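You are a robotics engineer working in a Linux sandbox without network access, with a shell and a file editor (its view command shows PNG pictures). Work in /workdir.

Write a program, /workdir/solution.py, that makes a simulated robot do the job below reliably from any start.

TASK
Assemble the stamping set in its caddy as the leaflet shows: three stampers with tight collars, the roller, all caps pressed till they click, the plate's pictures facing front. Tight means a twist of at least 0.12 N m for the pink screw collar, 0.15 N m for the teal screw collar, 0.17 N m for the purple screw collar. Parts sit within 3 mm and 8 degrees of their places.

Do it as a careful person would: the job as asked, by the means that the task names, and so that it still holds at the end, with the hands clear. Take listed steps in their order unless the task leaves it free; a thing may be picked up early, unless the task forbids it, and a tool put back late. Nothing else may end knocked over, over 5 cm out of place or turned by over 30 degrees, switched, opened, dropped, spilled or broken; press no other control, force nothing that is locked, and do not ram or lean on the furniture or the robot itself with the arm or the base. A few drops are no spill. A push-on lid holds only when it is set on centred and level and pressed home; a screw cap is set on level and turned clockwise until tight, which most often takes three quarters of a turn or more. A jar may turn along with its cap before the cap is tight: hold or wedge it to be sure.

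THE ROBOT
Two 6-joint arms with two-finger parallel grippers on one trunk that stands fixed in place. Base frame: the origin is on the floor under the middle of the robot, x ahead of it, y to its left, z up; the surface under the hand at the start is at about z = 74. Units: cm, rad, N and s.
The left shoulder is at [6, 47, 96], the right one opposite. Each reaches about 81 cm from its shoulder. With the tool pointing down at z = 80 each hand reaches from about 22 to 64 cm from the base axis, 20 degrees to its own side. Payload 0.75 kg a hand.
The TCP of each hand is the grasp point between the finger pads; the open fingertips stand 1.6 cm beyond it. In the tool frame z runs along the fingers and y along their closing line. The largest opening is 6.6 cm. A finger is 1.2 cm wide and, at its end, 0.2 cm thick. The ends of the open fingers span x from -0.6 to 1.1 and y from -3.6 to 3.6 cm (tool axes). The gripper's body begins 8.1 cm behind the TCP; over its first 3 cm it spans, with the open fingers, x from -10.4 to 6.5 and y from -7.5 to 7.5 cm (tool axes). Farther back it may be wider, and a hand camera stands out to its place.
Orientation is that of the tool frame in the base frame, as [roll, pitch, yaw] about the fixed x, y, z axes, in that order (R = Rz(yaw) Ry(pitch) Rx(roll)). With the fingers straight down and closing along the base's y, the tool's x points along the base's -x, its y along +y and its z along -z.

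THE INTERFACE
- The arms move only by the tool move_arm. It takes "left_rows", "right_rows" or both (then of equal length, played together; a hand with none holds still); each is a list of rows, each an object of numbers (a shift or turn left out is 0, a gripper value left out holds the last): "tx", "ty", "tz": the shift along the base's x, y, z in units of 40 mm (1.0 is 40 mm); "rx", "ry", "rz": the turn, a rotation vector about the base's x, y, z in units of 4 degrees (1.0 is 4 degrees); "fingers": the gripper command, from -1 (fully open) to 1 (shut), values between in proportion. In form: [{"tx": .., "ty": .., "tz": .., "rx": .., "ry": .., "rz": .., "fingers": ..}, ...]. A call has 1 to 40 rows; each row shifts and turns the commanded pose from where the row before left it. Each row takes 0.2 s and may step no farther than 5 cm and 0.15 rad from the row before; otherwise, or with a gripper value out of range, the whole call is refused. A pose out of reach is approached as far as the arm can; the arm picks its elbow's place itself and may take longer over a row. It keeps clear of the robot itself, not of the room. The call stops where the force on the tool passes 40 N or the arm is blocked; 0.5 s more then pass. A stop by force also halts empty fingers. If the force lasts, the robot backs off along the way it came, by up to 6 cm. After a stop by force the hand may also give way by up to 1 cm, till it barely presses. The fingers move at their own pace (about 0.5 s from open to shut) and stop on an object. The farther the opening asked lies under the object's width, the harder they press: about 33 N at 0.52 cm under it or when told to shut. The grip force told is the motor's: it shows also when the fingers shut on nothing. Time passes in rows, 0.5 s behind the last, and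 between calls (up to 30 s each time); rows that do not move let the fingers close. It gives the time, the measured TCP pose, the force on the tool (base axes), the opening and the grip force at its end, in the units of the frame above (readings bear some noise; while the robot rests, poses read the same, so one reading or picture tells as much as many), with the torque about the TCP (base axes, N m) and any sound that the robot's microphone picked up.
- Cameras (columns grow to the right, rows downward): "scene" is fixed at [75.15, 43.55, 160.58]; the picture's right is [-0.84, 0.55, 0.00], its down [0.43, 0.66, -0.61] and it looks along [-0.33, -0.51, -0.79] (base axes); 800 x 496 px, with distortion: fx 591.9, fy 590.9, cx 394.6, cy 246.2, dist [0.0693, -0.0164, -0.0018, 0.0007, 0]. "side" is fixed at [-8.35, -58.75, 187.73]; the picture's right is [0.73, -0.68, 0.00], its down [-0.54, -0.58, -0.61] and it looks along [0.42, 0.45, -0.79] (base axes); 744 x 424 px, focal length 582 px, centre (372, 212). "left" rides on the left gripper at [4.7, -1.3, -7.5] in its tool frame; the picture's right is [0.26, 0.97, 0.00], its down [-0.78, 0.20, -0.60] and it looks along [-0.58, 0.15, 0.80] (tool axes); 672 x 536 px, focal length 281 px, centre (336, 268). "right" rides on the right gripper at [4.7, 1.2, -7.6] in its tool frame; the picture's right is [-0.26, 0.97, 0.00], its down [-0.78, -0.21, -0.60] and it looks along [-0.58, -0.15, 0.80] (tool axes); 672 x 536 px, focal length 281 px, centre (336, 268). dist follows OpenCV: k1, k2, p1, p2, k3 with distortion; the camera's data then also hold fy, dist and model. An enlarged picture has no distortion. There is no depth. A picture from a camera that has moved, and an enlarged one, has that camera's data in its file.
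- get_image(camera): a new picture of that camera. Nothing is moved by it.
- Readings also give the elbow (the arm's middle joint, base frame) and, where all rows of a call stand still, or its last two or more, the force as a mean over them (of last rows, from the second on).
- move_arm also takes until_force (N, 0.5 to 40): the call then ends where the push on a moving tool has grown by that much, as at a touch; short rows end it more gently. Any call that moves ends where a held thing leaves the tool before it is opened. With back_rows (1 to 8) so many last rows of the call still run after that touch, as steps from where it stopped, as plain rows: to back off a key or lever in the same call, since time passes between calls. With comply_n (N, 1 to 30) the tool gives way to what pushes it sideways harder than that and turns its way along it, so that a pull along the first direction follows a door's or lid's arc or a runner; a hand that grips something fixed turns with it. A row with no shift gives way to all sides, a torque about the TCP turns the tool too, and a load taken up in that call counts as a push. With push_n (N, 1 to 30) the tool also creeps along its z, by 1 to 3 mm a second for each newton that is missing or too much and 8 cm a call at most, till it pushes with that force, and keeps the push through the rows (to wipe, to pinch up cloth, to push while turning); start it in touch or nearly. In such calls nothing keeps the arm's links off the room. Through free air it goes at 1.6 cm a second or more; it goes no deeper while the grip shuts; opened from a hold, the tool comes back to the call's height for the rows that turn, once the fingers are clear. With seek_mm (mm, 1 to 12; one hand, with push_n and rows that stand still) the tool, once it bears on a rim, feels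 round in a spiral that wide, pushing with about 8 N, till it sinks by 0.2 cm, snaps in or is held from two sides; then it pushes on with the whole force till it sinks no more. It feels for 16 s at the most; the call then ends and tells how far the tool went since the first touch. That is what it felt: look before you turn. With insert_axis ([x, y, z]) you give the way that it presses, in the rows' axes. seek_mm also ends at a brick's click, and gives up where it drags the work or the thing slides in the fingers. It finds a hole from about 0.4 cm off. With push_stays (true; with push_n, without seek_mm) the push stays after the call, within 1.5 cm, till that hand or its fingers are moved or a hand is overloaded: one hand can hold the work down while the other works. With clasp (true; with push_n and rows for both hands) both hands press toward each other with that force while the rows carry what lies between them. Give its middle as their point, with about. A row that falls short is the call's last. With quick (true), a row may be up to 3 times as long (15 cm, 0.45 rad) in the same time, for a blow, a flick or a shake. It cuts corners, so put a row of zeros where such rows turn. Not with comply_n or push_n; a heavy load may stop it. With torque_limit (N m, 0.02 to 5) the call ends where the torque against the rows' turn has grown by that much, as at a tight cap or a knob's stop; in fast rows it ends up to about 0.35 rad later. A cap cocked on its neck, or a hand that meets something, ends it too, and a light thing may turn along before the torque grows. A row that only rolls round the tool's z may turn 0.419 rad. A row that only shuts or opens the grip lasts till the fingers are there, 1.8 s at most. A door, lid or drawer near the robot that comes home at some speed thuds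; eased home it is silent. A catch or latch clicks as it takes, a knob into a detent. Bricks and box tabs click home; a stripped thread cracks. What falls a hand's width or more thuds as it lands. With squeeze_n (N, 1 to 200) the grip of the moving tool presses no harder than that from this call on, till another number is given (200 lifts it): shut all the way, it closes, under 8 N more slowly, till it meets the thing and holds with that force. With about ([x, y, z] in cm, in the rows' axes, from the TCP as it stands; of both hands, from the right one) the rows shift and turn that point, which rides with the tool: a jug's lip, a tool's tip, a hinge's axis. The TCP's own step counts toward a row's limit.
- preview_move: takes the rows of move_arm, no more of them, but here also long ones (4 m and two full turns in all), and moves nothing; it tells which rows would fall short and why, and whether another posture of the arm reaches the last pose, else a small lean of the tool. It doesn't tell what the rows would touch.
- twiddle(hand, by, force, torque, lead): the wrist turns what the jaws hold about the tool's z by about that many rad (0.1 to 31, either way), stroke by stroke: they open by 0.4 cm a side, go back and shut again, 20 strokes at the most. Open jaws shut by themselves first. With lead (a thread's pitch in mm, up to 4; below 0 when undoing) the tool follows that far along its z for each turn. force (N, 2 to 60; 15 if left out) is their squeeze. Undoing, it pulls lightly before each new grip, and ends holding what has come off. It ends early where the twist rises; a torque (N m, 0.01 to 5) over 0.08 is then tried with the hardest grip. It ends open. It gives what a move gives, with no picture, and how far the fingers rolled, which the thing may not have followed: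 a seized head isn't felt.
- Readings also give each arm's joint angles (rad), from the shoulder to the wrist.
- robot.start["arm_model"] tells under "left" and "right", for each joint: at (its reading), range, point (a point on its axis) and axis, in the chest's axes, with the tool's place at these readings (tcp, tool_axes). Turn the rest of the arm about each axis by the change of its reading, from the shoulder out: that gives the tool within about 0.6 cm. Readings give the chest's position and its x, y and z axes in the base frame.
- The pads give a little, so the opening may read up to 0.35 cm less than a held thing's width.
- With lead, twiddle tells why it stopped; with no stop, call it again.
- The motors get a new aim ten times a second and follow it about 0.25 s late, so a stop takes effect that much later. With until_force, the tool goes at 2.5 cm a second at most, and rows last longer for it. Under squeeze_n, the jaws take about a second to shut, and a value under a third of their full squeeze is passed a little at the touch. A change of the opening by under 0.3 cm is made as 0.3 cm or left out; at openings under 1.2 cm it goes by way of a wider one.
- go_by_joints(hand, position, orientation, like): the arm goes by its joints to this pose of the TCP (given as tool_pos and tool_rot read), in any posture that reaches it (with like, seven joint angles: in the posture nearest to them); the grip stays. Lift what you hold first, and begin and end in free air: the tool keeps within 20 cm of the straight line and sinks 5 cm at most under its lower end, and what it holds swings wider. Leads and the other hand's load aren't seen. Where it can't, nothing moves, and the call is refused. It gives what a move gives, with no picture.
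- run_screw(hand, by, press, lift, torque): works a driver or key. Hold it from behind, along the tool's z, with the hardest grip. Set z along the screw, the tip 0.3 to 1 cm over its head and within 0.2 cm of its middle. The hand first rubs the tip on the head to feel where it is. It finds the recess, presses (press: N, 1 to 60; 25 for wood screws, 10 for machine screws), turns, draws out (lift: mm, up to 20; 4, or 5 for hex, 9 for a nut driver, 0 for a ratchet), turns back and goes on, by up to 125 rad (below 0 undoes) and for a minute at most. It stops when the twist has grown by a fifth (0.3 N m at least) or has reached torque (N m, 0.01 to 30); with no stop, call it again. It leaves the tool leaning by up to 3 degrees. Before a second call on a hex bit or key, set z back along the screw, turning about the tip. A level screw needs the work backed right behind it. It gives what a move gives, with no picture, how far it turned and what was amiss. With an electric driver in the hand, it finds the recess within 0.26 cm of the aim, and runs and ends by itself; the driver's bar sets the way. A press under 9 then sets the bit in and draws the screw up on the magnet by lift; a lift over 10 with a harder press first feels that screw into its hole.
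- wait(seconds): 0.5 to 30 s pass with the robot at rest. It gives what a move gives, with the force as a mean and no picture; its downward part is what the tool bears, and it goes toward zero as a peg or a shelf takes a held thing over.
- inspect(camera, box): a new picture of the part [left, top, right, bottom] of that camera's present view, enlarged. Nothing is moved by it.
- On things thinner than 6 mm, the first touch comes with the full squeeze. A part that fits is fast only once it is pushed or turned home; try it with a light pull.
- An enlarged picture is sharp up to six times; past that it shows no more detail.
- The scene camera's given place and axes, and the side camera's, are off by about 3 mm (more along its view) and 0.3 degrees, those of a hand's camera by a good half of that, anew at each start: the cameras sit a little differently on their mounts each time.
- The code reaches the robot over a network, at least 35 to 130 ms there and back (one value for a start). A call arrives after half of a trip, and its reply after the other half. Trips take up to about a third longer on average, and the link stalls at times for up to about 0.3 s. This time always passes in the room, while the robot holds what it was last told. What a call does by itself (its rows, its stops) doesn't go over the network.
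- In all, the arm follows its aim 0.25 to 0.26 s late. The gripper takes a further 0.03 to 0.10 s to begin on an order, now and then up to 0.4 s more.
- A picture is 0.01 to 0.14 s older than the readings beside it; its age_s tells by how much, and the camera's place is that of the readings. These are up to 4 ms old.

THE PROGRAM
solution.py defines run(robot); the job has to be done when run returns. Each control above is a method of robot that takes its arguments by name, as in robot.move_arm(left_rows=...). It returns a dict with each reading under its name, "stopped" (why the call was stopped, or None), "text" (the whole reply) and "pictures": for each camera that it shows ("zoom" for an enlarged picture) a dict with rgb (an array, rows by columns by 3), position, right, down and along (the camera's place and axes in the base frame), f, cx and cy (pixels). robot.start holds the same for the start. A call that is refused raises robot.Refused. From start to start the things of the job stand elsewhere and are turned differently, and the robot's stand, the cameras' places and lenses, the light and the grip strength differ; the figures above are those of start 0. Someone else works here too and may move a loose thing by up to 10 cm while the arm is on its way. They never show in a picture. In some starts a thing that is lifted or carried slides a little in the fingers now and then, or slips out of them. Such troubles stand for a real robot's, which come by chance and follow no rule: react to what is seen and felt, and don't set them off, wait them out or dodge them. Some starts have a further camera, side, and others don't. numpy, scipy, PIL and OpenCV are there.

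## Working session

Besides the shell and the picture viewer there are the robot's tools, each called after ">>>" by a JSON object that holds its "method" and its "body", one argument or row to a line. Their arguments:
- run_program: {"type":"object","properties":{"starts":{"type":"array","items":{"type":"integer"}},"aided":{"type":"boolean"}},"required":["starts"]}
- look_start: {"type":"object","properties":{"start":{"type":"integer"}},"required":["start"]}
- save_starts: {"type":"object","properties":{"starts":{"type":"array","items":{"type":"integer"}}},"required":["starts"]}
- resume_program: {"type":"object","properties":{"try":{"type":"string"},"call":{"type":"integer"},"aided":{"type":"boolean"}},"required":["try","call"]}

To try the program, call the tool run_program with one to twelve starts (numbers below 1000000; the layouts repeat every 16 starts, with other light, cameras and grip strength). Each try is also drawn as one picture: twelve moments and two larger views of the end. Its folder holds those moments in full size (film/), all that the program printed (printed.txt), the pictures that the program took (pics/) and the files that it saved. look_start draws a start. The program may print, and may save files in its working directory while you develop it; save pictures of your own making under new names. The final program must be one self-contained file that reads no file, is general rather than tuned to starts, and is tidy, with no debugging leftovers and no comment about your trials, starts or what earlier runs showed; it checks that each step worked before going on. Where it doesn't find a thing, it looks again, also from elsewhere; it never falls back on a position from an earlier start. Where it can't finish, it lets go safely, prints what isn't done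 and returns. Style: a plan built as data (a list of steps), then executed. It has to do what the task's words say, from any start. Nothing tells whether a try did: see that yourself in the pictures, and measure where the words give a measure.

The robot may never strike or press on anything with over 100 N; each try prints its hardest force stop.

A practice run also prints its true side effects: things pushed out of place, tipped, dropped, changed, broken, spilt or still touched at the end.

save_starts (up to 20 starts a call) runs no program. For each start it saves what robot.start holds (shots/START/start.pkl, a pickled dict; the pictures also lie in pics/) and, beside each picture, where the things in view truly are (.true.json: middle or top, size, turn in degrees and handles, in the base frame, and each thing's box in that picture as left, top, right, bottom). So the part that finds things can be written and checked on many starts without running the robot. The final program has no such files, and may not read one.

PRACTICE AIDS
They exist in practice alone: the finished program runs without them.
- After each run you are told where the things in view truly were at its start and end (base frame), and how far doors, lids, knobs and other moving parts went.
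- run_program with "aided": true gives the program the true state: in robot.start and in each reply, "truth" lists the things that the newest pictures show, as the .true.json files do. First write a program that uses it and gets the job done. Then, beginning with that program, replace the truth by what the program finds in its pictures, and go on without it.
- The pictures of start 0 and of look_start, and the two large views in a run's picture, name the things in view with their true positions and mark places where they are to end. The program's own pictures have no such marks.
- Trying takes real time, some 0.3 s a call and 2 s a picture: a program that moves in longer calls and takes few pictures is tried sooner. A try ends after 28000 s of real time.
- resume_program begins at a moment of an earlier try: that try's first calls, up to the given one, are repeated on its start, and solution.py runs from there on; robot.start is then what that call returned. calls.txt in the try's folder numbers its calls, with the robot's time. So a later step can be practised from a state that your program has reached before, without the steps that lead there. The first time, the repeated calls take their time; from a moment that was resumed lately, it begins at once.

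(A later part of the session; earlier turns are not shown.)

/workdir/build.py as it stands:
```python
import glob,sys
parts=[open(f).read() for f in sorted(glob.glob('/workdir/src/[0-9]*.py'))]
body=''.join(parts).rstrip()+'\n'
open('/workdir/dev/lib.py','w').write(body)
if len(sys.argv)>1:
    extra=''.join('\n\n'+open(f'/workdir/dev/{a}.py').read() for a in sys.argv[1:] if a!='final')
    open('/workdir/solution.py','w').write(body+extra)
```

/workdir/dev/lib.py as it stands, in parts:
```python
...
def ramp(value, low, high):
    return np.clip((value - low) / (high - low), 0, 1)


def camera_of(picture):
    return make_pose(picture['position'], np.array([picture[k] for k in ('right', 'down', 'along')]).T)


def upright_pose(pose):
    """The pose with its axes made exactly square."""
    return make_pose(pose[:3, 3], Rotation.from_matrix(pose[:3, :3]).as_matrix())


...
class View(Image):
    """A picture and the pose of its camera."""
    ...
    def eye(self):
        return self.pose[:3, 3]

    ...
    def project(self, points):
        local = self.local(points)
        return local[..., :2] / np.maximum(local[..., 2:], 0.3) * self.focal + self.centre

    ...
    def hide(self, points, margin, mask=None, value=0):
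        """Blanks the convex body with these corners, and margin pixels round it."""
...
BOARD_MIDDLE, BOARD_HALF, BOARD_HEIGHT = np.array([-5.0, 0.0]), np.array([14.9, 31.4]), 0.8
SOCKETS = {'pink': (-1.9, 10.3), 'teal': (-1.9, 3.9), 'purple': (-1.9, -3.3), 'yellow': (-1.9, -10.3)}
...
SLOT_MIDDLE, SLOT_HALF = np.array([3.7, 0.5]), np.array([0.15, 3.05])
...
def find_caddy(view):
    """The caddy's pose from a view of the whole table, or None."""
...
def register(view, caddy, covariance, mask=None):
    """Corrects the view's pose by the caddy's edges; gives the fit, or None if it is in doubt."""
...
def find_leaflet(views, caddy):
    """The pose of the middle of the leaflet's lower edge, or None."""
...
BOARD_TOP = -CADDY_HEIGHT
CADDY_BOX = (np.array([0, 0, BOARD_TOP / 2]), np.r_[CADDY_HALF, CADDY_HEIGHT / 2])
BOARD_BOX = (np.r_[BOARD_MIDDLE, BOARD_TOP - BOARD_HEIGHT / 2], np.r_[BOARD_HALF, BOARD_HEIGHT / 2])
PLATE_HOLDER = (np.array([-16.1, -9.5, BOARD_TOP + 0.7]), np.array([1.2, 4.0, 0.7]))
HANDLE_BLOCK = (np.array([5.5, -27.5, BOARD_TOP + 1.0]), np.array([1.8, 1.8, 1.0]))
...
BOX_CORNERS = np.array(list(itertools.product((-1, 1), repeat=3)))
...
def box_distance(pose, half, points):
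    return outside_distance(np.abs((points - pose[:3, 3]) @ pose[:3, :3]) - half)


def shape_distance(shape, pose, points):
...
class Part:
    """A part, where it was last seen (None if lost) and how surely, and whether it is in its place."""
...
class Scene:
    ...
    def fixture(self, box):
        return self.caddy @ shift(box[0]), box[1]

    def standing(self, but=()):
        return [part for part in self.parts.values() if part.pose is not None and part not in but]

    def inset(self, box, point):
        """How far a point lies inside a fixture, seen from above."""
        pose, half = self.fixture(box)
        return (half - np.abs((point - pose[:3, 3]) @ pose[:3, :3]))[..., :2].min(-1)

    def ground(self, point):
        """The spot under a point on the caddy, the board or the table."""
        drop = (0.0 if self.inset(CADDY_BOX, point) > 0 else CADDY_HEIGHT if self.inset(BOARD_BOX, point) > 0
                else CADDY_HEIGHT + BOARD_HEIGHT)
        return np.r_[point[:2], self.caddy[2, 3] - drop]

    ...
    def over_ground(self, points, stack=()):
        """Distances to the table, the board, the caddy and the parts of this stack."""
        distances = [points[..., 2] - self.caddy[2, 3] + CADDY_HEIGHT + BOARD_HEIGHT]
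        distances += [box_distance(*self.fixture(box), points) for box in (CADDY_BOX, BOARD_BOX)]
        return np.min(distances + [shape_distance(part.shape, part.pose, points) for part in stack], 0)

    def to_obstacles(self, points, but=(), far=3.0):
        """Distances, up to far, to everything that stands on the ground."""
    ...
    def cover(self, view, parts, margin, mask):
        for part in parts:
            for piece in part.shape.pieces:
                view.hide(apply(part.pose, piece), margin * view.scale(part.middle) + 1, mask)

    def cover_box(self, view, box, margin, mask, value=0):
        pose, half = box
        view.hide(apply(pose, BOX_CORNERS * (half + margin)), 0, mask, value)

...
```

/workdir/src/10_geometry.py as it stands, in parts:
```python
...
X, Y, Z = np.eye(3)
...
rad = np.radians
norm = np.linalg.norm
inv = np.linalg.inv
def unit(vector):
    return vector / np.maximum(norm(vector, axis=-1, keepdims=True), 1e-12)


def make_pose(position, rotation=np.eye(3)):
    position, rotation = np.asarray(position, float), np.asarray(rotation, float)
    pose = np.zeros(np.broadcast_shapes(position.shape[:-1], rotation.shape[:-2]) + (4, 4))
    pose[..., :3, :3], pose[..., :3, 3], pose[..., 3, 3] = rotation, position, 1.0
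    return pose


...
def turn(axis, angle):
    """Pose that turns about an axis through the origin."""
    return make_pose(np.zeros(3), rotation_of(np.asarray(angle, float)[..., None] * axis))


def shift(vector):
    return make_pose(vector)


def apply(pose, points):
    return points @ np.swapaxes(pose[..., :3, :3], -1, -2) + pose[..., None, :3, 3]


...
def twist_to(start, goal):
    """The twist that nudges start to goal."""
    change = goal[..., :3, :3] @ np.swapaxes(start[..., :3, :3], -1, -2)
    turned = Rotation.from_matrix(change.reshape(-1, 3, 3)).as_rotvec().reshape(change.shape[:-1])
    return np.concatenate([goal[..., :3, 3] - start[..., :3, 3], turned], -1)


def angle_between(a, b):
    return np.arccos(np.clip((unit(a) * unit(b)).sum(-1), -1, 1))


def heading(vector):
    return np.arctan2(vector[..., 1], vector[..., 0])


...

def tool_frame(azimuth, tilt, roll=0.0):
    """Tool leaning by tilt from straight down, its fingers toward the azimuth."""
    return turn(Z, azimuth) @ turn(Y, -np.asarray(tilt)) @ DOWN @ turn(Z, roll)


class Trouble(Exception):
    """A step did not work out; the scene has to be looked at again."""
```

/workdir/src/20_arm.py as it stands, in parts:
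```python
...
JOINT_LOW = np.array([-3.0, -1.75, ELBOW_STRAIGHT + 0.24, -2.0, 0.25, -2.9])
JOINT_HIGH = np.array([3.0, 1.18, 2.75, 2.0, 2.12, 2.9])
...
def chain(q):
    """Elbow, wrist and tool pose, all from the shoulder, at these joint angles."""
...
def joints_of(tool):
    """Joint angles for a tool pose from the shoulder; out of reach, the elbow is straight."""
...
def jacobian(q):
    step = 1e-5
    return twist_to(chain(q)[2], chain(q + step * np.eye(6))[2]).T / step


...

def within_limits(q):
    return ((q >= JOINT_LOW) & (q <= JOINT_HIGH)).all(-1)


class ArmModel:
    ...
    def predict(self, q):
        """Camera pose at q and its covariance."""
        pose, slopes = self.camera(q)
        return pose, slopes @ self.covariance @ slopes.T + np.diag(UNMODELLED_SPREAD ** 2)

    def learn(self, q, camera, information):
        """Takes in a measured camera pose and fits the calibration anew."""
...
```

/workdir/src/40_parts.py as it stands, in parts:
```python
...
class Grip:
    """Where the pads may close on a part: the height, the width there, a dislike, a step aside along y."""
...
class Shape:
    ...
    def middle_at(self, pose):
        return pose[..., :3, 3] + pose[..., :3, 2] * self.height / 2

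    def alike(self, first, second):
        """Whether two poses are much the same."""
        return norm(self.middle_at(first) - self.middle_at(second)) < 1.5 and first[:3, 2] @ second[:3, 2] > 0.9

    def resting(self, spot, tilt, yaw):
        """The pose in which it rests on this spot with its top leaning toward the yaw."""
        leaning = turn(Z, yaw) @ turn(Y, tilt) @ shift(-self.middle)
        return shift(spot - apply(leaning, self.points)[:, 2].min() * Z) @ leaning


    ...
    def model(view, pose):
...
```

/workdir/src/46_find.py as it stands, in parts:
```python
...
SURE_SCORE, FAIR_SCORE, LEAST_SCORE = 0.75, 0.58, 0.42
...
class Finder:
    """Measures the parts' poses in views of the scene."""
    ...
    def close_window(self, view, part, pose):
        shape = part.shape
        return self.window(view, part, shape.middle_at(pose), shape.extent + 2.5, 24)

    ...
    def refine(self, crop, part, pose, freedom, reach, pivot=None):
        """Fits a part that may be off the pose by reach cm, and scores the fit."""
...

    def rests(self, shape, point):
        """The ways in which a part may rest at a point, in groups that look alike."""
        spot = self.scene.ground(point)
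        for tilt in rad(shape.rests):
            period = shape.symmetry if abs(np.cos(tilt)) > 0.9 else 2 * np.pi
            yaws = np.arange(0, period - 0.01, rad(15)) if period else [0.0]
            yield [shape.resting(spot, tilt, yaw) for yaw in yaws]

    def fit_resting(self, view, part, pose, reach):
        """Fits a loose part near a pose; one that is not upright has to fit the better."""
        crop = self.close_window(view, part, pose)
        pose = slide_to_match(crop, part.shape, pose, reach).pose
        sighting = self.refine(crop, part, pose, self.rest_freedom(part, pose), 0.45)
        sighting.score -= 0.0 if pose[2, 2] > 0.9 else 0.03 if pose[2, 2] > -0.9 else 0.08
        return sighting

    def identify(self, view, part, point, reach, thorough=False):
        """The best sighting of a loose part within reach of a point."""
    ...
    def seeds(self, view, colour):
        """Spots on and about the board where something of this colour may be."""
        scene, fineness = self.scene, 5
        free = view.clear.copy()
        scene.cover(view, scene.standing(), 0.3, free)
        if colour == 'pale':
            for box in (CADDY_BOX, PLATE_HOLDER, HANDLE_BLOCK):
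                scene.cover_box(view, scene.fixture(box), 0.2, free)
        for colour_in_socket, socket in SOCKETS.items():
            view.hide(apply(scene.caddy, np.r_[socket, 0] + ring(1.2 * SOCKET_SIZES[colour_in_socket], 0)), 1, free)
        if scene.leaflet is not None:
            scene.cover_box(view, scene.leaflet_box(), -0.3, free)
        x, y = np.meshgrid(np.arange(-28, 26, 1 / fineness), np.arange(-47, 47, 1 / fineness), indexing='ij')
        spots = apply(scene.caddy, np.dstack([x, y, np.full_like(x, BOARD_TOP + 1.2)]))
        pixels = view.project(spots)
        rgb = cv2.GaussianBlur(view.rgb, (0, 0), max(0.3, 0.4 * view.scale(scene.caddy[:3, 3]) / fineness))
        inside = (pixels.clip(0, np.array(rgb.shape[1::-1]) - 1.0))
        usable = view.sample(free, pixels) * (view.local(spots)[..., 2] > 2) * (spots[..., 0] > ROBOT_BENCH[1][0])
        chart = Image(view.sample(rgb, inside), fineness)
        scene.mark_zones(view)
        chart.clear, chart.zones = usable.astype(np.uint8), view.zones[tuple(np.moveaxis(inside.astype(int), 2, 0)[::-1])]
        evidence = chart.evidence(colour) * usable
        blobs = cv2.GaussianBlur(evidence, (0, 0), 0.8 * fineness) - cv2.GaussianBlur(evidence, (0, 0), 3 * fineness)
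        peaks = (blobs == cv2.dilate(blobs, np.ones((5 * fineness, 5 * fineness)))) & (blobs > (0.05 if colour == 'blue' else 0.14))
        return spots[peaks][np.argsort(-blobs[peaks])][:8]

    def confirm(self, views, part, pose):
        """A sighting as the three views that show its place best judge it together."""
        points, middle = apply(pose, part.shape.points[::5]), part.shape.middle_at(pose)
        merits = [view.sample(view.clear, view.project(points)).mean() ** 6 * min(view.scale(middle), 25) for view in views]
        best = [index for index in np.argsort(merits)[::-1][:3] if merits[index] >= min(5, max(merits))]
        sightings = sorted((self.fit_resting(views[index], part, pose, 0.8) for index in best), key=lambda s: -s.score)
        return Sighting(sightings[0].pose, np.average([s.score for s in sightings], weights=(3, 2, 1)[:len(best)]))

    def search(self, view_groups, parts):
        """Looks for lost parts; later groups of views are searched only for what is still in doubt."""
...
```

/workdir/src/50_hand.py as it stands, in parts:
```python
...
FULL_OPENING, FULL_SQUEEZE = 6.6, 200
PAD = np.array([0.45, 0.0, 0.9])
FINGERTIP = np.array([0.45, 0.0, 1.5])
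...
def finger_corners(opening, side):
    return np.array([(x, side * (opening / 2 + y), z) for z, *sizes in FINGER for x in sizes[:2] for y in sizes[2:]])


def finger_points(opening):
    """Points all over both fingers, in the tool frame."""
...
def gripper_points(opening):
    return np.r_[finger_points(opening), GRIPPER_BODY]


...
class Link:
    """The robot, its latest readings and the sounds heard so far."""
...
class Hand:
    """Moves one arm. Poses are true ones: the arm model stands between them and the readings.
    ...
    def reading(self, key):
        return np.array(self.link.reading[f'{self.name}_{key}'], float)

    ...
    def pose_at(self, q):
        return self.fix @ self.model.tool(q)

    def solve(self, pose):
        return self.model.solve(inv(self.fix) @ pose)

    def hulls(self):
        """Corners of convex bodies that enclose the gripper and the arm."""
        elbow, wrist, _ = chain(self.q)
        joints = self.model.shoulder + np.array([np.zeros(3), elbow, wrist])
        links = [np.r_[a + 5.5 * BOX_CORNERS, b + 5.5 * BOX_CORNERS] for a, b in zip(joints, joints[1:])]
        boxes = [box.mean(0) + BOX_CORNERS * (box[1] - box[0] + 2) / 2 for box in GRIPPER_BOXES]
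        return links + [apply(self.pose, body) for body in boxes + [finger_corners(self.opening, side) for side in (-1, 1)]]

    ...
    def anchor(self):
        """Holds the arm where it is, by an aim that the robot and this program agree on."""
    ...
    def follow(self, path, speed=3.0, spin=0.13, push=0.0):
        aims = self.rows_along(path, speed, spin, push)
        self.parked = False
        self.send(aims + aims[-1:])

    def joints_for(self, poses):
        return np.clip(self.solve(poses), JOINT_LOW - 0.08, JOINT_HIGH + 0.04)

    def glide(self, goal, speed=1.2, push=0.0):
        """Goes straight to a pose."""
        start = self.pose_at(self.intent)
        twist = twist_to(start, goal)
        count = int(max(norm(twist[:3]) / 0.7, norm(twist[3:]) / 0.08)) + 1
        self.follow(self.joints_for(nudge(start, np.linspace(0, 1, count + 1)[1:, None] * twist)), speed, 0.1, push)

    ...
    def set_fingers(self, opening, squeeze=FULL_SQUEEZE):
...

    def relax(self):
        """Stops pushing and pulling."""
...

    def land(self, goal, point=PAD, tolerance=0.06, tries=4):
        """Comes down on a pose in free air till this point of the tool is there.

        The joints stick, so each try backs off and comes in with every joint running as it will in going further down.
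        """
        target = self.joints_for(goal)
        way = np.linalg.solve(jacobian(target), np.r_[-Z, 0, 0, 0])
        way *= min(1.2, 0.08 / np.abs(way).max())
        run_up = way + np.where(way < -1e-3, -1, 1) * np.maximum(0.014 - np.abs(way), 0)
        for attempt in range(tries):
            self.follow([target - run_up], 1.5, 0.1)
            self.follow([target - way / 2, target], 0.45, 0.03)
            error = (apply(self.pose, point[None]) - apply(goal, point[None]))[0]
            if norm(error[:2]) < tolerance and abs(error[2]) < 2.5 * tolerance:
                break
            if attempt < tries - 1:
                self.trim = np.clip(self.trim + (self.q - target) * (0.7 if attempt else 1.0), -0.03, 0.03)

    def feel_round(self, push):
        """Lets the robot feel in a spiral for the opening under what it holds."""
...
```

```bash
cd /workdir && python - <<'EOF'
p='src/46_find.py'; s=open(p).read()
a=s.index('    def rests(self'); b=s.index('    def fit_resting(self')
s=s[:a]+'''    def rests(self, shape, point):
        """The ways in which a part may rest at a point, in groups that look alike."""
        spot = self.scene.ground(point)
        groups = []
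        for tilt in rad(shape.rests):
            period = shape.symmetry if abs(np.cos(tilt)) > 0.9 else 2 * np.pi
            groups.append([shape.resting(spot, tilt, yaw) for yaw in np.arange(0, max(period - 0.01, 0.01), rad(15))])
        if abs(self.scene.inset(BOARD_BOX, spot)) < shape.radius + 0.5:
            inward = np.diff(self.scene.inset(BOARD_BOX, spot + 0.01 * np.array([[-X, X], [-Y, Y], [Z, Z]])))[:, 0]
            foot = np.r_[spot[:2], self.scene.caddy[2, 3] + BOARD_TOP - BOARD_HEIGHT / 2]
            over_edge = shift(foot) @ turn(unit(np.cross(inward, Z)), BOARD_HEIGHT / (1.6 * shape.radius)) @ shift(-spot)
            groups.append([over_edge @ pose for pose in groups[0]])
        return groups

'''+s[b:]
s=s.replace('''            for box in (CADDY_BOX, PLATE_HOLDER, HANDLE_BLOCK):''','''            for box in (PLATE_HOLDER, HANDLE_BLOCK):''')
open(p,'w').write(s)

p='src/50_hand.py'; s=open(p).read()
a=s.index('    def land(self'); b=s.index('        for attempt in range(tries):')
s=s[:a]+'''    def land(self, goal, point=PAD, tolerance=0.06, tries=4, onward=(0, 0, -1.2, 0, 0, 0)):
        """Comes to a pose in free air till this point of the tool is there.

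        The joints stick, so each try backs off and comes in with every joint running as it will for the onward twist.
        """
        target = self.joints_for(goal)
        way = np.linalg.solve(jacobian(target), onward)
        way *= min(1.0, 0.1 / np.abs(way).max())
        run_up = way + np.where(way < -1e-3, -1, 1) * np.maximum(0.012 - np.abs(way), 0)
'''+s[b:]
open(p,'w').write(s)
EOF
cat > src/55_planner.py <<'EOF'
# ---------------------------------------------------------------- choosing grasps

SPINS, LEANS = rad(np.arange(0, 360, 15)), rad(np.arange(-150, 151, 7.5))
MOST_TILT, FINGER_ROOM, REGRASP_COST = rad(62), 1.7, 7.0
JOINT_COMFORT = np.array([0.2, 0.2, 0.3, 0.8, 0.3, 0.4])


def opening_for(grip):
    return min(grip.width + FINGER_ROOM, FULL_OPENING)


def lookout(tool, rise):
    """A pose this much higher than the tool's, from which its camera still sees what lay between the fingers."""
    return shift(rise * (1 + 0.5 * tool[..., 2, 2:3]) * Z) @ tool @ shift(-0.5 * rise * Z)


def squeeze_cost(room, least, ample, weight):
    return np.where(room < least, np.inf, weight * ramp(room, ample, least) ** 2)


def station_cost(scene, hand, tools, opening, rise, stack, carried=None):
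    """How bad it is to bring the tool straight down, from this high, to each of these poses.

    The parts of the stack are the ones worked on; the fingers may come close to them.
    """
    tilts = np.arccos(np.clip(-tools[:, 2, 2], -1, 1))
    costs = np.where(tilts > MOST_TILT, np.inf, 0.6 * (tilts / MOST_TILT) ** 2 + 4 * np.abs(tools[:, 2, 1]))
    outline, worst = gripper_points(opening), np.zeros(len(tools))
    for station in (tools, shift(0.4 * rise * Z) @ tools, shift(rise * Z) @ tools, lookout(tools, rise + 2)):
        alive = np.flatnonzero(np.isfinite(costs + worst))
        q = hand.model.solve(station[alive])
        cost = squeeze_cost(np.minimum(q - JOINT_LOW, JOINT_HIGH - q) / JOINT_COMFORT, 0, 1, 2.5).sum(1)
        reached = np.isfinite(cost)
        points = apply(station[alive[reached]], outline)
        cost[reached] += squeeze_cost(scene.over_ground(points, stack).min(1), 0.1, 0.45, 3)
        cost[reached] += squeeze_cost(scene.to_obstacles(points, [carried, *stack], 1.6).min(1), 0.25, 1.6, 5)
        worst[alive] = np.maximum(worst[alive], cost)
    return costs + worst


def grasps_on(shape):
    """Tool poses in a part's frame, by grip, spin and lean, and what speaks against each."""
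    poses, costs = [], []
    for grip in shape.grips:
        tools = shift(grip.height * Z + grip.aside * Y) @ tool_frame(SPINS[:, None], LEANS) @ shift(-PAD)
        fits = shape_distance(shape, np.eye(4), apply(tools, finger_points(grip.width + 0.2))).min(-1) > 0
        if shape.kind == 'plate':
            fits &= np.abs(tools[..., 0, 1]) > 0.99
        poses.append(tools)
        costs.append(np.where(fits, grip.cost, np.inf))
    return np.array(poses), np.array(costs)


@dataclass(eq=False)
class Place:
    """Where a part may be put: its pose, how deep it sinks in there, on what, and the cost still to come."""
    pose: np.ndarray
    entry: float = 0.0
    stack: tuple = ()
    value: float = 0.0
    is_seat: bool = False


@dataclass
class Grasp:
    hand: Hand
    tool: np.ndarray
    grip: Grip
    rise: float


class Route:
    """Chooses the hand and the grasp that take a part to its seat, by way of rests on the board if need be."""

    def __init__(self, scene, hands, part, seat):
        self.scene, self.hands, self.part, self.places = scene, hands, part, [seat]
        self.grasps, self.dislikes = grasps_on(part.shape)
        self.onward = self.fold(self.table(seat))

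    def rise(self, place, grip):
        """How far the hand has to come up to clear the part, or for the part to come clear."""
        top = apply(place.pose, self.part.shape.points)[:, 2].max()
        return max(top - apply(place.pose, grip.height * Z[None])[0, 2] + 1.6, place.entry + 0.6)

    def cost(self, hand, place, tools, grip):
        there = Part(self.part.name, self.part.shape, place.pose)

        def station(poses):
            return station_cost(self.scene, hand, poses, opening_for(grip), self.rise(place, grip),
                                (there, *place.stack), self.part)

        costs = station(tools)
        if place.is_seat:
            sight = unit(tools[:, :3, :3] @ (hand.model.mount[:3, 3] - PAD))
            costs += np.minimum(((np.arcsin(sight[:, 2]) - rad(38)) / rad(25)) ** 2, 2.5)
            if self.part.shape.kind == 'collar':
                costs += np.minimum(station(place.pose @ turn(Z, rad(-45)) @ inv(place.pose) @ tools), 3)
        return costs

    def table(self, place):
        """The cost of every hand and grasp for the part in this place."""
        costs = np.full((len(self.hands), *self.dislikes.shape), np.inf)
        for (h, hand), (g, grip) in itertools.product(enumerate(self.hands), enumerate(self.part.shape.grips)):
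            usable = np.isfinite(self.dislikes[g])
            costs[h, g][usable] = self.cost(hand, place, place.pose @ self.grasps[g][usable], grip)
        return costs

    def fold(self, costs):
        """The costs if the part may be put down with any spin that leaves it the same."""
        period = max(1, round(self.part.shape.symmetry / SPINS[1]))
        return np.tile(costs.reshape(*costs.shape[:2], -1, period, len(LEANS)).min(2), (len(SPINS) // period, 1))

    def free_spots(self):
        """A few spots on the board with the most room round them."""
        grid = np.array(list(itertools.product(np.arange(-17, 7, 1.5), np.arange(-28, 29, 2.0), [BOARD_TOP])))
        spots = apply(self.scene.caddy, grid)
        room = np.min([self.scene.to_obstacles(spots + Z, [self.part], 7.0), -self.scene.inset(CADDY_BOX, spots),
                       self.scene.inset(BOARD_BOX, spots) + 1], 0)
        chosen = []
        for index in np.argsort(-room):
            if room[index] > self.part.shape.radius + 1 and all(norm(spots[index] - spot) > 9 for spot in chosen):
                chosen.append(spots[index])
        return chosen[:5]

    def add_rests(self, tilts):
        """Brings rests on the board into play, each valued by the cheapest way on from there."""
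        shape, rests = self.part.shape, []
        for spot, tilt in itertools.product(self.free_spots(), tilts):
            for yaw in rad(np.arange(0, 360, 30)) if tilt else [0.0]:
                pose = shape.resting(spot, rad(tilt), yaw)
                points = apply(pose, shape.points)
                if min(self.scene.to_obstacles(points, [self.part]).min(), -self.scene.inset(CADDY_BOX, points).max(),
                       self.scene.inset(BOARD_BOX, points).min() + 0.5) > 0.8:
                    rests.append(Place(pose))
        tables = [self.table(rest) for rest in rests]
        for _ in range(3):
            for rest, table in zip(rests, tables):
                rest.value = (table + self.dislikes + self.onward).min() + REGRASP_COST * (1 if rest.pose[2, 2] > 0.9 else 1.3)
                self.onward = np.minimum(self.onward, self.fold(table) + rest.value)
        self.places += [rest for rest in rests if np.isfinite(rest.value)]

    def choose_grasp(self):
        """The best grasp for the part as it lies; a hand that is at work likes to stay as it is."""
        place, shape = self.origin(), self.part.shape
        taking = self.table(place) + self.dislikes
        for h, hand in enumerate(self.hands):
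            if not hand.parked and norm(hand.pose[:3, 3] - self.part.middle) < 15:
                turned = norm(twist_to(hand.pose, place.pose @ self.grasps)[..., 3:], axis=-1)
                taking[h] += np.minimum(2 * turned, 1.0) - 1.0
        if (taking + self.onward).min() > REGRASP_COST + 3 and len(self.places) == 1 and shape.kind != 'plate':
            self.add_rests([tilt for tilt in shape.rests[:2] if tilt == 0 or place.pose[2, 2] < 0.7])
        totals = taking + self.onward
        if not np.isfinite(totals.min()):
            raise Trouble(f'no grasp takes the {self.part.name} to its place')
        h, g, s, k = np.unravel_index(totals.argmin(), totals.shape)
        return Grasp(self.hands[h], place.pose @ self.grasps[g, s, k], shape.grips[g], self.rise(place, shape.grips[g]))

    def origin(self):
        """The part's present place; it may stand in a holder."""
        held_up = min(box_distance(*self.scene.fixture(box), self.part.pose[:3, 3]) for box in (PLATE_HOLDER, HANDLE_BLOCK))
        return Place(self.part.pose, 2.0 if held_up < 0.5 else 0.0, value=100.0)

    def choose_place(self, hand, grip, places):
        """The best of these places for the part as it is held, and the pose that it is to have there."""
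        spins = turn(Z, np.arange(0, 2 * np.pi - 0.01, self.part.shape.symmetry or rad(7.5)))
        best = (np.inf, None, None)
        for place in sorted(places, key=lambda place: place.value):
            if place.value < best[0]:
                costs = self.cost(hand, place, place.pose @ spins @ inv(hand.hold), grip) + place.value
                if costs.min() < best[0]:
                    best = (costs.min(), place, place.pose @ spins[costs.argmin()])
        return best[1:]


def work_poses(scene, hand, spot, point, opening, stack):
    """Tool poses, by tilt and azimuth, that put a point of the tool on a spot, and their costs."""
    azimuths = heading(spot - hand.model.shoulder) + rad(np.arange(-90, 91, 7.5))
    tools = shift(spot) @ tool_frame(azimuths, rad(np.arange(10, 41, 6))[:, None]) @ shift(-point)
    costs = station_cost(scene, hand, tools.reshape(-1, 4, 4), opening, 2.5, stack)
    return tools, costs.reshape(tools.shape[:2])


def choose_stroke(scene, hands, spot, opening, stack):
    """The hand, its first pose and the angle for clockwise strokes about the vertical through a spot."""
    options = []
    for hand in hands:
        tools, costs = work_poses(scene, hand, spot, PAD, opening, stack)
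        for steps in (4, 6, 8, 10, 12, 14):
            worst = np.lib.stride_tricks.sliding_window_view(costs, steps + 1, axis=1).max(-1)
            tilt, last = np.unravel_index(worst.argmin(), worst.shape)
            options.append((worst.min() + 30 / steps, hand, tools[tilt, last + steps], steps * rad(7.5)))
    cost, *choice = min(options, key=lambda option: option[0])
    if not np.isfinite(cost):
        raise Trouble('no hand has room to turn the collar')
    return choice


def choose_press(scene, hands, spot, stack):
    """The hand and its pose for pressing a spot with the shut fingers."""
    options = []
    for hand in hands:
        tools, costs = work_poses(scene, hand, spot + 0.6 * Z, FINGERTIP, 0.0, stack)
        options.append((costs.min(), hand, shift(-0.6 * Z) @ tools[np.unravel_index(costs.argmin(), costs.shape)]))
    cost, *choice = min(options, key=lambda option: option[0])
    if not np.isfinite(cost):
        raise Trouble('no hand has room to press the cap')
    return choice


EOF
sed -i 's/^FINGERTIP = .*/FINGERTIP = np.array([0.85, 0.0, 1.5])/' src/50_hand.py
cat > src/60_rig.py <<'EOF'
# ---------------------------------------------------------------- moving about and looking

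# Views for a hand: the pad's place in the caddy's frame, and the tool's tilt, roll and swing in degrees.
# They are given for the left hand and mirrored for the right.
CALIBRATION_VIEWS = (((-12, 10, 20), 10, 0, 0), ((-6, 6, 14), 25, -40, 10), ((-8, 12, 13), 10, 50, 0),
                     ((-2, 2, 13), 35, 0, -20), ((-8, 16, 13), 0, -80, 0), ((-10, 0, 13), 20, 40, 0))
SEARCH_VIEWS = (((-8, 22, 24), 15, -30, 0), ((2, 24, 22), 35, 0, 0), ((-4, 34, 18), 10, 0, 0),
                ((-16, 24, 22), 0, 60, 0), ((-16, 2, 24), 10, 0, 0), ((0, 4, 18), 30, 0, 0))
PARKING_PLACE = np.array([15.0, 21.0, 104.0])
FIXED_CAMERA_DOUBT = np.diag(np.r_[[0.4] * 3, [0.006] * 3] ** 2)


class Rig:
    """The two hands and the cameras in the scene."""

    def __init__(self, robot):
        self.link = Link(robot)
        self.hands = [Hand(self.link, name) for name in ('left', 'right')]
        self.fixed_cameras = [name for name in ('scene', 'side') if name in robot.start['pictures']]
        self.scene = self.finder = None

    def prepare(self):
        """Finds the caddy, calibrates both arms on it and finds the parts."""
        for hand in self.hands:
            hand.anchor()
            hand.set_fingers(FULL_OPENING)
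            hand.follow([hand.joints_for(self.parking_pose(hand))])
            hand.parked = True
        for camera in self.fixed_cameras * 2:
            caddy = find_caddy(self.fixed_view(camera))
            if caddy is not None:
                break
        else:
            raise Trouble('the caddy is not to be seen')
        self.scene = Scene(caddy)
        self.finder = Finder(self.scene)
        views = self.tour(CALIBRATION_VIEWS)
        self.scene.leaflet = find_leaflet(views, caddy)
        self.survey(views)

    @staticmethod
    def parking_pose(hand):
        place = PARKING_PLACE * [1, hand.left, 1]
        return shift(place) @ tool_frame(heading(place - hand.model.shoulder), 0.0)

    def travel(self, hand, goal):
        """Goes by the joints to a pose, rising on the way as little as keeps the hand and its load clear."""
        for other in self.hands:
            if other is not hand:
                self.park(other)
        self.swing(hand, goal)

    def park(self, hand):
        if not hand.parked:
            self.swing(hand, self.parking_pose(hand))
            hand.parked = True

    def swing(self, hand, goal):
        points, wanted = gripper_points(hand.opening), 4.5
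        if hand.part:
            points, wanted = np.r_[points, apply(hand.hold, hand.part.shape.points[::3])], 2.0
        hand.fix, hand.trim = np.eye(4), 0.3 * hand.trim
        ends = np.array([hand.intent, hand.joints_for(goal)])
        for lift in np.arange(0, 0.5, 0.03):
            high = lifted(ends, lift)
            swept = apply(hand.model.tool(np.linspace(*high, 30)), points)
            if min(self.scene.to_obstacles(swept, [hand.part], wanted).min(), self.scene.over_ground(swept).min()) >= wanted:
                break
        for corner, speed in ((high[0], 2.0), (high[1], 3.0), (ends[1], 2.0)):
            if np.abs(corner - hand.intent).max() > 0.002:
                hand.follow([corner], speed)

    def hide_arms(self, view, hands, margin):
        for hand in hands:
            for hull in hand.hulls():
                view.hide(hull, margin)

    def fixed_view(self, camera):
        picture = self.link.picture(camera)
        view = View(picture, upright_pose(camera_of(picture)))
        self.hide_arms(view, self.hands, 1)
        return view

    def tiles(self, camera):
        """Enlarged views of the board and the table round it."""
        whole, tiles = self.fixed_view(camera), []
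        register(whole, self.scene.caddy, FIXED_CAMERA_DOUBT, self.free_of_parts(whole))
        for x, y in itertools.product((-17, 8), (-29, 0, 29)):
            pixels = whole.project(apply(self.scene.caddy, np.array([x, y, 0]) + BOX_CORNERS * [15, 18, 3.2]))
            low, high = np.maximum(pixels.min(0), 0), np.minimum(pixels.max(0), whole.clear.shape[::-1])
            if (high - low).min() > 20:
                tiles.append(View(self.link.picture(camera, np.r_[low, high]), whole.pose))
                self.hide_arms(tiles[-1], self.hands, 3)
        return tiles

    def free_of_parts(self, view):
        mask = view.clear.copy()
        self.scene.cover(view, self.scene.standing(), 0.25, mask)
        for box in (PLATE_HOLDER, HANDLE_BLOCK):
            self.scene.cover_box(view, self.scene.fixture(box), 0.2, mask)
        return mask

    def look(self, hand):
        """A view from a hand's camera; where it shows the caddy, it also tells where the hand truly is."""
        picture, q = self.link.picture(hand.name), hand.q
        pose, covariance = hand.model.predict(q)
        view = View(picture, pose)
        for side in (-1, 1):
            view.hide(apply(hand.model.tool(q), finger_corners(hand.opening, side)), 6)
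        self.hide_arms(view, [other for other in self.hands if other is not hand], 3)
        if hand.part:
            hand.part.pose = hand.model.tool(q) @ hand.hold
        fit = register(view, self.scene.caddy, covariance, self.free_of_parts(view))
        if fit:
            hand.model.learn(q, view.pose, fit.information)
        hand.fix = view.pose @ inv(hand.model.predict(q)[0])
        if hand.part:
            hand.part.pose = hand.pose @ hand.hold
        return view

    def tour(self, stations):
        views = []
        for hand in self.hands:
            for place, tilt, roll, swing in stations:
                spot = apply(self.scene.caddy, np.array([place]) * [1, hand.left, 1])[0]
                azimuth = heading(spot - hand.model.shoulder) + rad(swing) * hand.left
                pose = shift(spot) @ tool_frame(azimuth, rad(tilt), rad(roll) * hand.left) @ shift(-PAD)
                if within_limits(hand.model.solve(pose)):
                    self.travel(hand, pose)
                    views.append(self.look(hand))
        return views

    def survey(self, hand_views=()):
        """Checks that the loose parts are where they were, and searches for those that are not."""
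        for hand in self.hands:
            self.park(hand)
        groups = [self.tiles(camera) for camera in self.fixed_cameras] + [list(hand_views)]
        loose = [part for part in self.scene.parts.values() if not part.placed]
        for part in loose:
            if part.pose is not None:
                part.score = self.finder.confirm(sum(groups, []), part, part.pose).score
        self.finder.search(groups, loose)
        if any(part.pose is None or part.score < LEAST_SCORE + 0.08 for part in loose):
            self.finder.search([self.tour(SEARCH_VIEWS), *groups], loose)

    def locate(self, hand, part):
        """Measures a loose part from close by; if it has been moved, looks for it round there."""
        view, was = self.look(hand), part.middle
        sighting = self.finder.identify(view, part, was, 2.0, thorough=True)
        if sighting.score < FAIR_SCORE:
            part.pose = None
            elsewhere = [self.finder.identify(view, part, seed, 1.5 + 0.35 * part.shape.height, thorough=True)
                         for seed in self.finder.seeds(view, part.shape.colour) if norm(seed - was) < 14]
            sighting = max([sighting] + [s for s in elsewhere if s.score > FAIR_SCORE], key=lambda s: s.score)
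        if sighting.score < LEAST_SCORE:
            raise Trouble(f'the {part.name} is not where it was')
        part.pose, part.score = sighting.pose, sighting.score

    def measure_held(self, hand, view, grounded=False):
        """Measures how a part sits in the fingers; it may have slid."""
        part, tool = hand.part, hand.pose
        axis, closing = part.pose[:3, 2], tool[:3, 1]
        crop = self.finder.close_window(view, part, part.pose)

        def fit(shifts, nod, reach):
            spin = 0.0 if part.shape.kind != 'barrel' else 0.12 if grounded else 0.03
            turns = np.c_[closing * nod, axis * spin, np.cross(axis, closing) * (0.04 if grounded else 0.012)]
            freedom = np.block([[shifts, np.zeros((3, 3))], [np.zeros((3, 3)), turns]])
            return self.finder.refine(crop, part, part.pose, freedom, reach, apply(tool, PAD[None])[0])

        steady = fit(np.diag([0.2, 0.2, 0.06]), 0.05, 0.45) if grounded else fit(tool[:3, :3] * 0.05, 0.025, 0.25)
        slid = fit(tool[:3, :3] * [0.5, 0.1, 0.5], 0.2, 0.9)
        sighting = slid if slid.score > steady.score + 0.05 else steady
        if sighting.score > 0.3:
            part.pose, hand.hold = sighting.pose, inv(tool) @ sighting.pose
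        return sighting

    def measure_placed(self, view, part, pose, play=1.0):
        """Fits a part that should stand in this pose on the caddy, with the play that its stack has."""
        foot = np.r_[pose[:2, 3], self.scene.caddy[2, 3] - 1.2]
        spin = 0.03 * (part.shape.kind == 'barrel')
        freedom = np.diag([0.05, 0.05, 0.04, 0.02, 0.02, spin]) * play
        return self.finder.refine(self.finder.close_window(view, part, pose), part, pose, freedom, 0.3 * play ** 0.5, foot)


EOF
python - <<'EOF'
p='/workdir/src/20_arm.py'; s=open(p).read()
s=s.replace('''def within_limits(q):''','''def lifted(q, angle):
    """Joint angles with the wrist raised about the shoulder by this angle and the tool turned as before."""
    tool = chain(q)[2]
    tool[..., :3, 3] += chain(q - angle * np.eye(6)[1])[1] - chain(q)[1]
    return np.clip(joints_of(tool), JOINT_LOW - 0.08, JOINT_HIGH + 0.04)


def within_limits(q):''')
open(p,'w').write(s)
EOF
cat > src/70_work.py <<'EOF'
# ---------------------------------------------------------------- the plan

@dataclass(frozen=True)
class Step:
    """What to do with a part. Its foot is to be at the seat, in the frame of its base (or of the caddy);
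    it first meets the base higher by entry. Twist is the least that counts as tight, in N m."""
    action: str
    part: str
    base: str = None
    seat: tuple = (0, 0, 0)
    entry: float = 0.0
    twist: float = 0.0


STAMPERS = {'purple': 0.17, 'teal': 0.15, 'pink': 0.12}
THREAD_PITCH, THREAD_LENGTH = 0.2, 0.55
PLAN = [
    *(Step('put', f'{colour} barrel', None, (*SOCKETS[colour], -1.6), 1.6) for colour in STAMPERS),
    *(Step('put', f'{colour} jelly', f'{colour} barrel', (0, 0, 4.4), 0.8) for colour in STAMPERS),
    *(step for colour, twist in STAMPERS.items() for step in (
        Step('put', f'{colour} collar', f'{colour} barrel', (0, 0, 4.4 + THREAD_LENGTH), 1.2),
        Step('tighten', f'{colour} collar', f'{colour} barrel', (0, 0, 4.4), twist=twist))),
    *(step for colour in STAMPERS for step in (
        Step('put', f'{colour} cap', f'{colour} collar', (0, 0, 1.28), 0.9),
        Step('press', f'{colour} cap', f'{colour} collar', (0, 0, 1.11)))),
    Step('put', 'handle', None, (*SOCKETS['yellow'], -2.0), 2.0),
    Step('put', 'roll', 'handle', (0, 0, 5.9), 5.7),
    Step('put', 'end cap', 'handle', (0, 0, 11.0), 0.6),
    Step('press', 'end cap', 'handle', (0, 0, 10.9)),
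    Step('put', 'plate', None, (*SLOT_MIDDLE, -1.6), 1.6),
]
SQUEEZES = {'jelly': 15, 'cap': 20, 'roll': 20}


# ---------------------------------------------------------------- the work

class Assembler(Rig):
    """Carries out the steps."""

    def __init__(self, robot):
        super().__init__(robot)
        self.done, self.turned = [], {}

    def stack(self, spot, but=None):
        return tuple(part for part in self.scene.standing([but]) if part.placed and norm((part.middle - spot)[:2]) < 2)

    def seat_of(self, step):
        """Where a part's foot belongs, with its base as last seen; the seat is always upright."""
        base = self.scene.parts[step.base].pose if step.base else self.scene.caddy
        return make_pose(apply(base, np.array([step.seat], float))[0], self.scene.caddy[:3, :3])

    def check_grip(self, hand, grip):
        if not -0.5 < hand.opening - grip.width < 0.35 or hand.opening < 0.04:
            raise Trouble(f'the fingers are {hand.opening:.1f} cm apart and do not hold the part')

    def let_go(self, hand, grip, rise):
        hand.relax()
        hand.set_fingers(opening_for(grip))
        hand.part = None
        hand.rise(rise)

    def pick(self, route):
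        """Takes up a loose part; gives the grasp and the place that it came from."""
        part = route.part
        for _ in range(5):
            grasp = route.choose_grasp()
            hand, seen = grasp.hand, part.pose
            self.travel(hand, lookout(grasp.tool, grasp.rise + 2))
            hand.set_fingers(opening_for(grasp.grip))
            self.locate(hand, part)
            if not part.shape.alike(seen, part.pose):
                continue
            grasp = route.choose_grasp()
            if grasp.hand is not hand or norm(twist_to(hand.pose, grasp.tool)[3:]) > 0.5:
                continue
            seen = part.pose
            hand.set_fingers(opening_for(grasp.grip))
            hand.land(shift(grasp.rise * Z) @ grasp.tool, tolerance=0.12, tries=2)
            self.locate(hand, part)
            if part.shape.alike(seen, part.pose):
                break
            hand.rise(2.0)
        else:
            raise Trouble(f'the {part.name} looks different each time')
        tool, origin = part.shape.carry_along(grasp.tool, seen, part.pose), route.origin()
        self.come_down(hand, tool, grasp.rise)
        hand.set_fingers(0.0, SQUEEZES.get(part.shape.kind, FULL_SQUEEZE))
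        self.check_grip(hand, grasp.grip)
        hold = inv(hand.pose) @ part.pose
        hand.part, hand.hold = part, shift(-(hold @ np.r_[0, grasp.grip.aside, grasp.grip.height, 1])[1] * Y) @ hold
        self.measure_held(hand, self.look(hand), grounded=True)
        hand.glide(shift((origin.entry + 2.0) * Z) @ hand.pose, 0.6)
        self.check_grip(hand, grasp.grip)
        self.measure_held(hand, self.look(hand))
        return grasp, origin

    @staticmethod
    def come_down(hand, tool, rise):
        """Brings the open fingers down round a part."""
        hand.land(shift(rise * Z) @ tool, tolerance=0.12, tries=2)
        hand.glide(shift(0.5 * Z) @ tool, 0.6)
        miss = apply(hand.pose, PAD[None])[0] - apply(tool, PAD[None])[0] - 0.5 * Z
        if miss[2] > 0.6:
            raise Trouble('the fingers have met something on the way down')
        hand.glide(shift(-miss) @ tool, 0.3)

    def line_up(self, hand, step, place, goal):
        """Holds the part just over its place, as the hand's camera sees both; gives the goal as it now stands."""
        for attempt in range(5):
            view = self.look(hand)
            self.measure_held(hand, view)
            if place.is_seat and step.base:
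                base = self.scene.parts[step.base]
                sighting = self.measure_placed(view, base, base.pose)
                if sighting.support > 0.45:
                    base.pose = sighting.pose
                goal = make_pose(self.seat_of(step)[:3, 3], goal[:3, :3])
            over = shift((place.entry + 0.4) * Z) @ goal
            error = twist_to(over, hand.part.pose)
            if attempt and norm(error[:2]) < 0.07 + 0.02 * attempt and abs(error[2]) < 0.25 and norm(error[3:]) < 0.035:
                break
            hand.land(over @ inv(hand.hold), hand.hold[:3, 3], tolerance=0.06 if place.is_seat else 0.3)
            if not place.is_seat:
                break
        return goal

    @staticmethod
    def height_over(hand, goal):
        return (hand.pose @ hand.hold)[2, 3] - goal[2, 3]

    def lower(self, hand, place, goal):
        """Lowers the held part gently; tells whether it went all the way."""
        tool = goal @ inv(hand.hold)
        for height in np.r_[np.arange(place.entry - 0.5, 0.25, -0.8), -0.1]:
            hand.glide(shift(height * Z) @ tool, 0.3)
            if self.height_over(hand, goal) - height > 0.45:
                hand.follow([hand.intent], push=4)
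                if self.height_over(hand, goal) - height > 0.45:
                    return False
        if place.is_seat:
            hand.follow([hand.intent], push=4)
        return self.height_over(hand, goal) < 0.22

    def set_down(self, hand, grip, step, place, goal):
        """Brings the held part to a place and sets it in."""
        self.travel(hand, shift((place.entry + 2.0) * Z) @ goal @ inv(hand.hold))
        for attempt in range(4):
            self.check_grip(hand, grip)
            goal = self.line_up(hand, step, place, goal)
            if self.lower(hand, place, goal) or not place.is_seat:
                return
            self.measure_held(hand, self.look(hand))
            if attempt and self.height_over(hand, goal) > 0.22:
                hand.relax()
                hand.feel_round(6)
            if self.height_over(hand, goal) < 0.22:
                return
            hand.relax()
            hand.glide(shift((place.entry + 1.2) * Z) @ goal @ inv(hand.hold), 0.6)
        raise Trouble(f'the {hand.part.name} does not go in')

    def put(self, step):
        part = self.scene.parts[step.part]
        if part.pose is None:
            raise Trouble(f'the {part.name} is not to be seen')
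        seat = self.seat_of(step)
        route = Route(self.scene, self.hands, part, Place(seat, step.entry, self.stack(seat[:3, 3]), is_seat=True))
        for _ in range(5):
            grasp, origin = self.pick(route)
            hand = grasp.hand
            place, goal = route.choose_place(hand, grasp.grip, route.places + [origin])
            if place is None:
                place, goal = origin, origin.pose
            self.set_down(hand, grasp.grip, step, place, goal)
            part.pose, part.placed = hand.pose @ hand.hold, place.is_seat
            if place.is_seat and part.shape.kind == 'collar':
                self.start_thread(hand, part)
            self.let_go(hand, grasp.grip, route.rise(place, grasp.grip))
            if place.is_seat:
                return self.check_seated(hand, step)
        raise Trouble(f'the {part.name} could not be brought to its place')

    def check_seated(self, hand, step):
        """Looks whether a part stands in its seat."""
        part, seat = self.scene.parts[step.part], self.seat_of(step)
        expected = make_pose(seat[:3, 3], twist_free(part.pose))
        hand.glide(hand.pose_at(hand.intent) @ shift(-1.0 * Z))
        view = self.look(hand)
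        part.pose = expected
        sighting = self.measure_placed(view, part, expected)
        if sighting.support > 0.45:
            part.pose = sighting.pose

    def turn_about(self, hand, start, axis, angles):
        """Turns the hand clockwise from its start pose about the vertical through the axis, following the thread."""
        screwing = shift(axis - THREAD_PITCH * angles[:, None] / (2 * np.pi) * Z) @ turn(Z, -angles) @ shift(-axis)
        hand.follow(hand.joints_for(screwing @ start), 2.0, 0.1, push=2)

    def start_thread(self, hand, collar):
        """Gives a collar that has just been set on its first turn, as far as the hand has room."""
        start, axis = hand.pose, collar.pose[:3, 3]
        angles = rad(np.arange(5, 61, 5))
        tools = shift(axis) @ turn(Z, -angles) @ shift(-axis) @ start
        costs = station_cost(self.scene, hand, tools, hand.opening + FINGER_ROOM, 3.0, self.stack(axis))
        angles = angles[np.isfinite(np.cumsum(costs))]
        hand.part, self.turned[collar] = None, 0.0
        if len(angles):
            self.turn_about(hand, start, axis, angles)
            self.turned[collar] = angles[-1]

    @staticmethod
    def resistance(hand):
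        """The twist, in N m, that works against a clockwise turn."""
        return -hand.reading('moment') @ hand.pose[:3, 2]

    def stroke(self, hand, collar, axis, sweep, target):
        """Turns a gripped collar by up to the sweep; tells whether it has come tight."""
        start, angle, firm = hand.pose, 0.0, 0.0
        while angle < sweep - 0.01:
            near_end = self.turned[collar] > 2.0 * 2 * np.pi
            step = min(rad(3 if firm else 15 if near_end else 45), sweep - angle)
            self.turn_about(hand, start, axis, np.linspace(angle, angle + step, 7)[1:])
            angle, self.turned[collar] = angle + step, self.turned[collar] + step
            resistance = self.resistance(hand)
            if resistance > target:
                return True
            firm = firm + step if resistance > 0.16 else 0.0
            if firm > rad(35):
                return True
        return False

    def tighten(self, step):
        collar = self.scene.parts[step.part]
        grip, stack = Grip(0.7, 2 * collar.shape.radius), self.stack(collar.middle)
        axis = self.seat_of(step)[:3, 3]
        hand, first, sweep = choose_stroke(self.scene, self.hands, axis + (grip.height + 0.2) * Z, opening_for(grip), stack)
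        self.travel(hand, lookout(first, 4.5))
        hand.set_fingers(opening_for(grip))
        self.look(hand)
        hand.land(shift(2.5 * Z) @ first, tolerance=0.12, tries=2)
        sighting = self.measure_placed(self.look(hand), collar, collar.pose)
        centring = (sighting.pose[:3, 3] - axis) * [1, 1, 0] * (sighting.support > 0.45)
        axis, first = axis + centring, shift(centring - 0.2 * Z) @ first
        for count in itertools.count():
            left = max(THREAD_LENGTH - THREAD_PITCH * self.turned[collar] / (2 * np.pi), 0)
            tool = shift(left * Z) @ first
            if count:
                back = shift(axis) @ turn(Z, np.linspace(-sweep, 0, 13)[1:, None][:, 0]) @ shift(-axis) @ tool
                hand.follow(hand.joints_for(back))
            else:
                hand.glide(tool, 0.6)
            clockwise = np.r_[np.cross(-Z, tool[:3, 3] - axis), -Z] * rad(5)
            hand.land(tool, tolerance=0.15, tries=2, onward=clockwise)
            hand.set_fingers(0.0)
            self.check_grip(hand, grip)
            tight = self.stroke(hand, collar, axis, sweep, 2 * step.twist + 0.05)
            hand.relax()
            hand.set_fingers(opening_for(grip))
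            if tight:
                break
            if self.turned[collar] > 5 * 2 * np.pi:
                raise Trouble(f'the {collar.name} does not come tight')
        hand.rise(3.0)
        self.check_seated(hand, step)

    def press(self, step):
        cap = self.scene.parts[step.part]
        top = apply(cap.pose, cap.shape.height * Z[None])[0]
        hand, tool = choose_press(self.scene, self.hands, top, self.stack(top))
        self.travel(hand, lookout(tool, 4.0))
        hand.set_fingers(0.0)
        self.look(hand)
        hand.land(shift(0.6 * Z) @ tool, FINGERTIP, tolerance=0.1, tries=3)
        hand.glide(shift(-0.15 * Z) @ tool, 0.3)
        heard = len(self.link.sounds)
        for force in (8, 14, 19, 24, 28, 32):
            hand.follow([hand.intent], 0.5, push=force)
            if any('snap' in sound for sound in self.link.sounds[heard:]):
                break
        hand.follow([hand.intent], 0.8)
        hand.rise(2.5)
        hand.set_fingers(FULL_OPENING)
        if not any('snap' in sound for sound in self.link.sounds[heard:]):
            raise Trouble(f'the {cap.name} did not click')
        self.check_seated(hand, step)

    def back_off(self):
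        """After trouble: puts down what is held, and takes the hands clear."""
        for hand in self.hands:
            if hand.parked:
                continue
            if hand.part:
                hand.part.pose, hand.part = None, None
            hand.relax()
            hand.set_fingers(min(hand.opening + FINGER_ROOM, FULL_OPENING))
            hand.rise(5.0)
            self.park(hand)

    def assemble(self):
        self.prepare()
        for step in PLAN:
            for attempt in range(4):
                try:
                    getattr(self, step.action)(step)
                    self.done.append(step)
                    break
                except Trouble:
                    self.back_off()
                    self.survey()
        for hand in self.hands:
            self.park(hand)


def run(robot):
    assembler = Assembler(robot)
    assembler.assemble()
    for step in PLAN:
        if step not in assembler.done:
            print(f'not done: {step.action} the {step.part}')
EOF
python - <<'EOF'
p='/workdir/src/40_parts.py'; s=open(p).read()
s=s.replace('''    def resting(self''','''    def carry_along(self, tool, before, after):
        """A tool pose moved with the part from one measurement to the next; spin about its axis does not count."""
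        if self.kind == 'plate':
            return after @ inv(before) @ tool
        tilting = turn(unit(np.cross(before[:3, 2], after[:3, 2])), angle_between(before[:3, 2], after[:3, 2]))
        return shift(self.middle_at(after)) @ tilting @ shift(-self.middle_at(before)) @ tool

    def resting(self''')
open(p,'w').write(s)
p='/workdir/src/10_geometry.py'; s=open(p).read()
s=s.replace('''def tool_frame(''','''def set_upright(pose):
    """The rotation about the vertical that is nearest to the pose's."""
    return turn(Z, heading(pose[:3, 0]))[:3, :3]


def tool_frame(''')
open(p,'w').write(s)
EOF
sed -i 's/twist_free(/set_upright(/; s/np.linspace(-sweep, 0, 13)\[1:, None\]\[:, 0\]/np.linspace(-sweep, 0, 13)[1:]/' src/70_work.py; python build.py
```

```text
(no output)
```

```bash
cd /workdir && ls runs/020_start21 runs/020_start21/pics | head -30; ls runs/020_start21/pics | wc -l; head -12 runs/020_start21/calls.txt | cut -c1-200; du -sh runs; df -h /workdir | tail -1
```

```text
runs/020_start21:
calls.txt
film
film.png
fr.pkl
log.txt
pics
pics.pkl
printed.txt
solution.py
state_survey.pkl

runs/020_start21/pics:
000_left.json
000_left.png
000_right.json
000_right.png
000_scene.json
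000_scene.png
000_side.json
000_side.png
006_scene.json
006_scene.png
007_zoom.json
007_zoom.png
008_zoom.json
008_zoom.png
009_zoom.json
009_zoom.png
010_zoom.json
76
1 1.5 s go_by_joints
2 2.3 s go_by_joints
3 4.7 s move_arm
4 7.0 s move_arm
5 7.1 s get_image
6 7.2 s inspect
7 7.3 s inspect
8 7.4 s inspect
9 7.5 s inspect
10 7.5 s inspect
11 7.7 s inspect
12 7.7 s get_image
770M	runs
/dev/vda        252G  2.3G   79G   3% /
```

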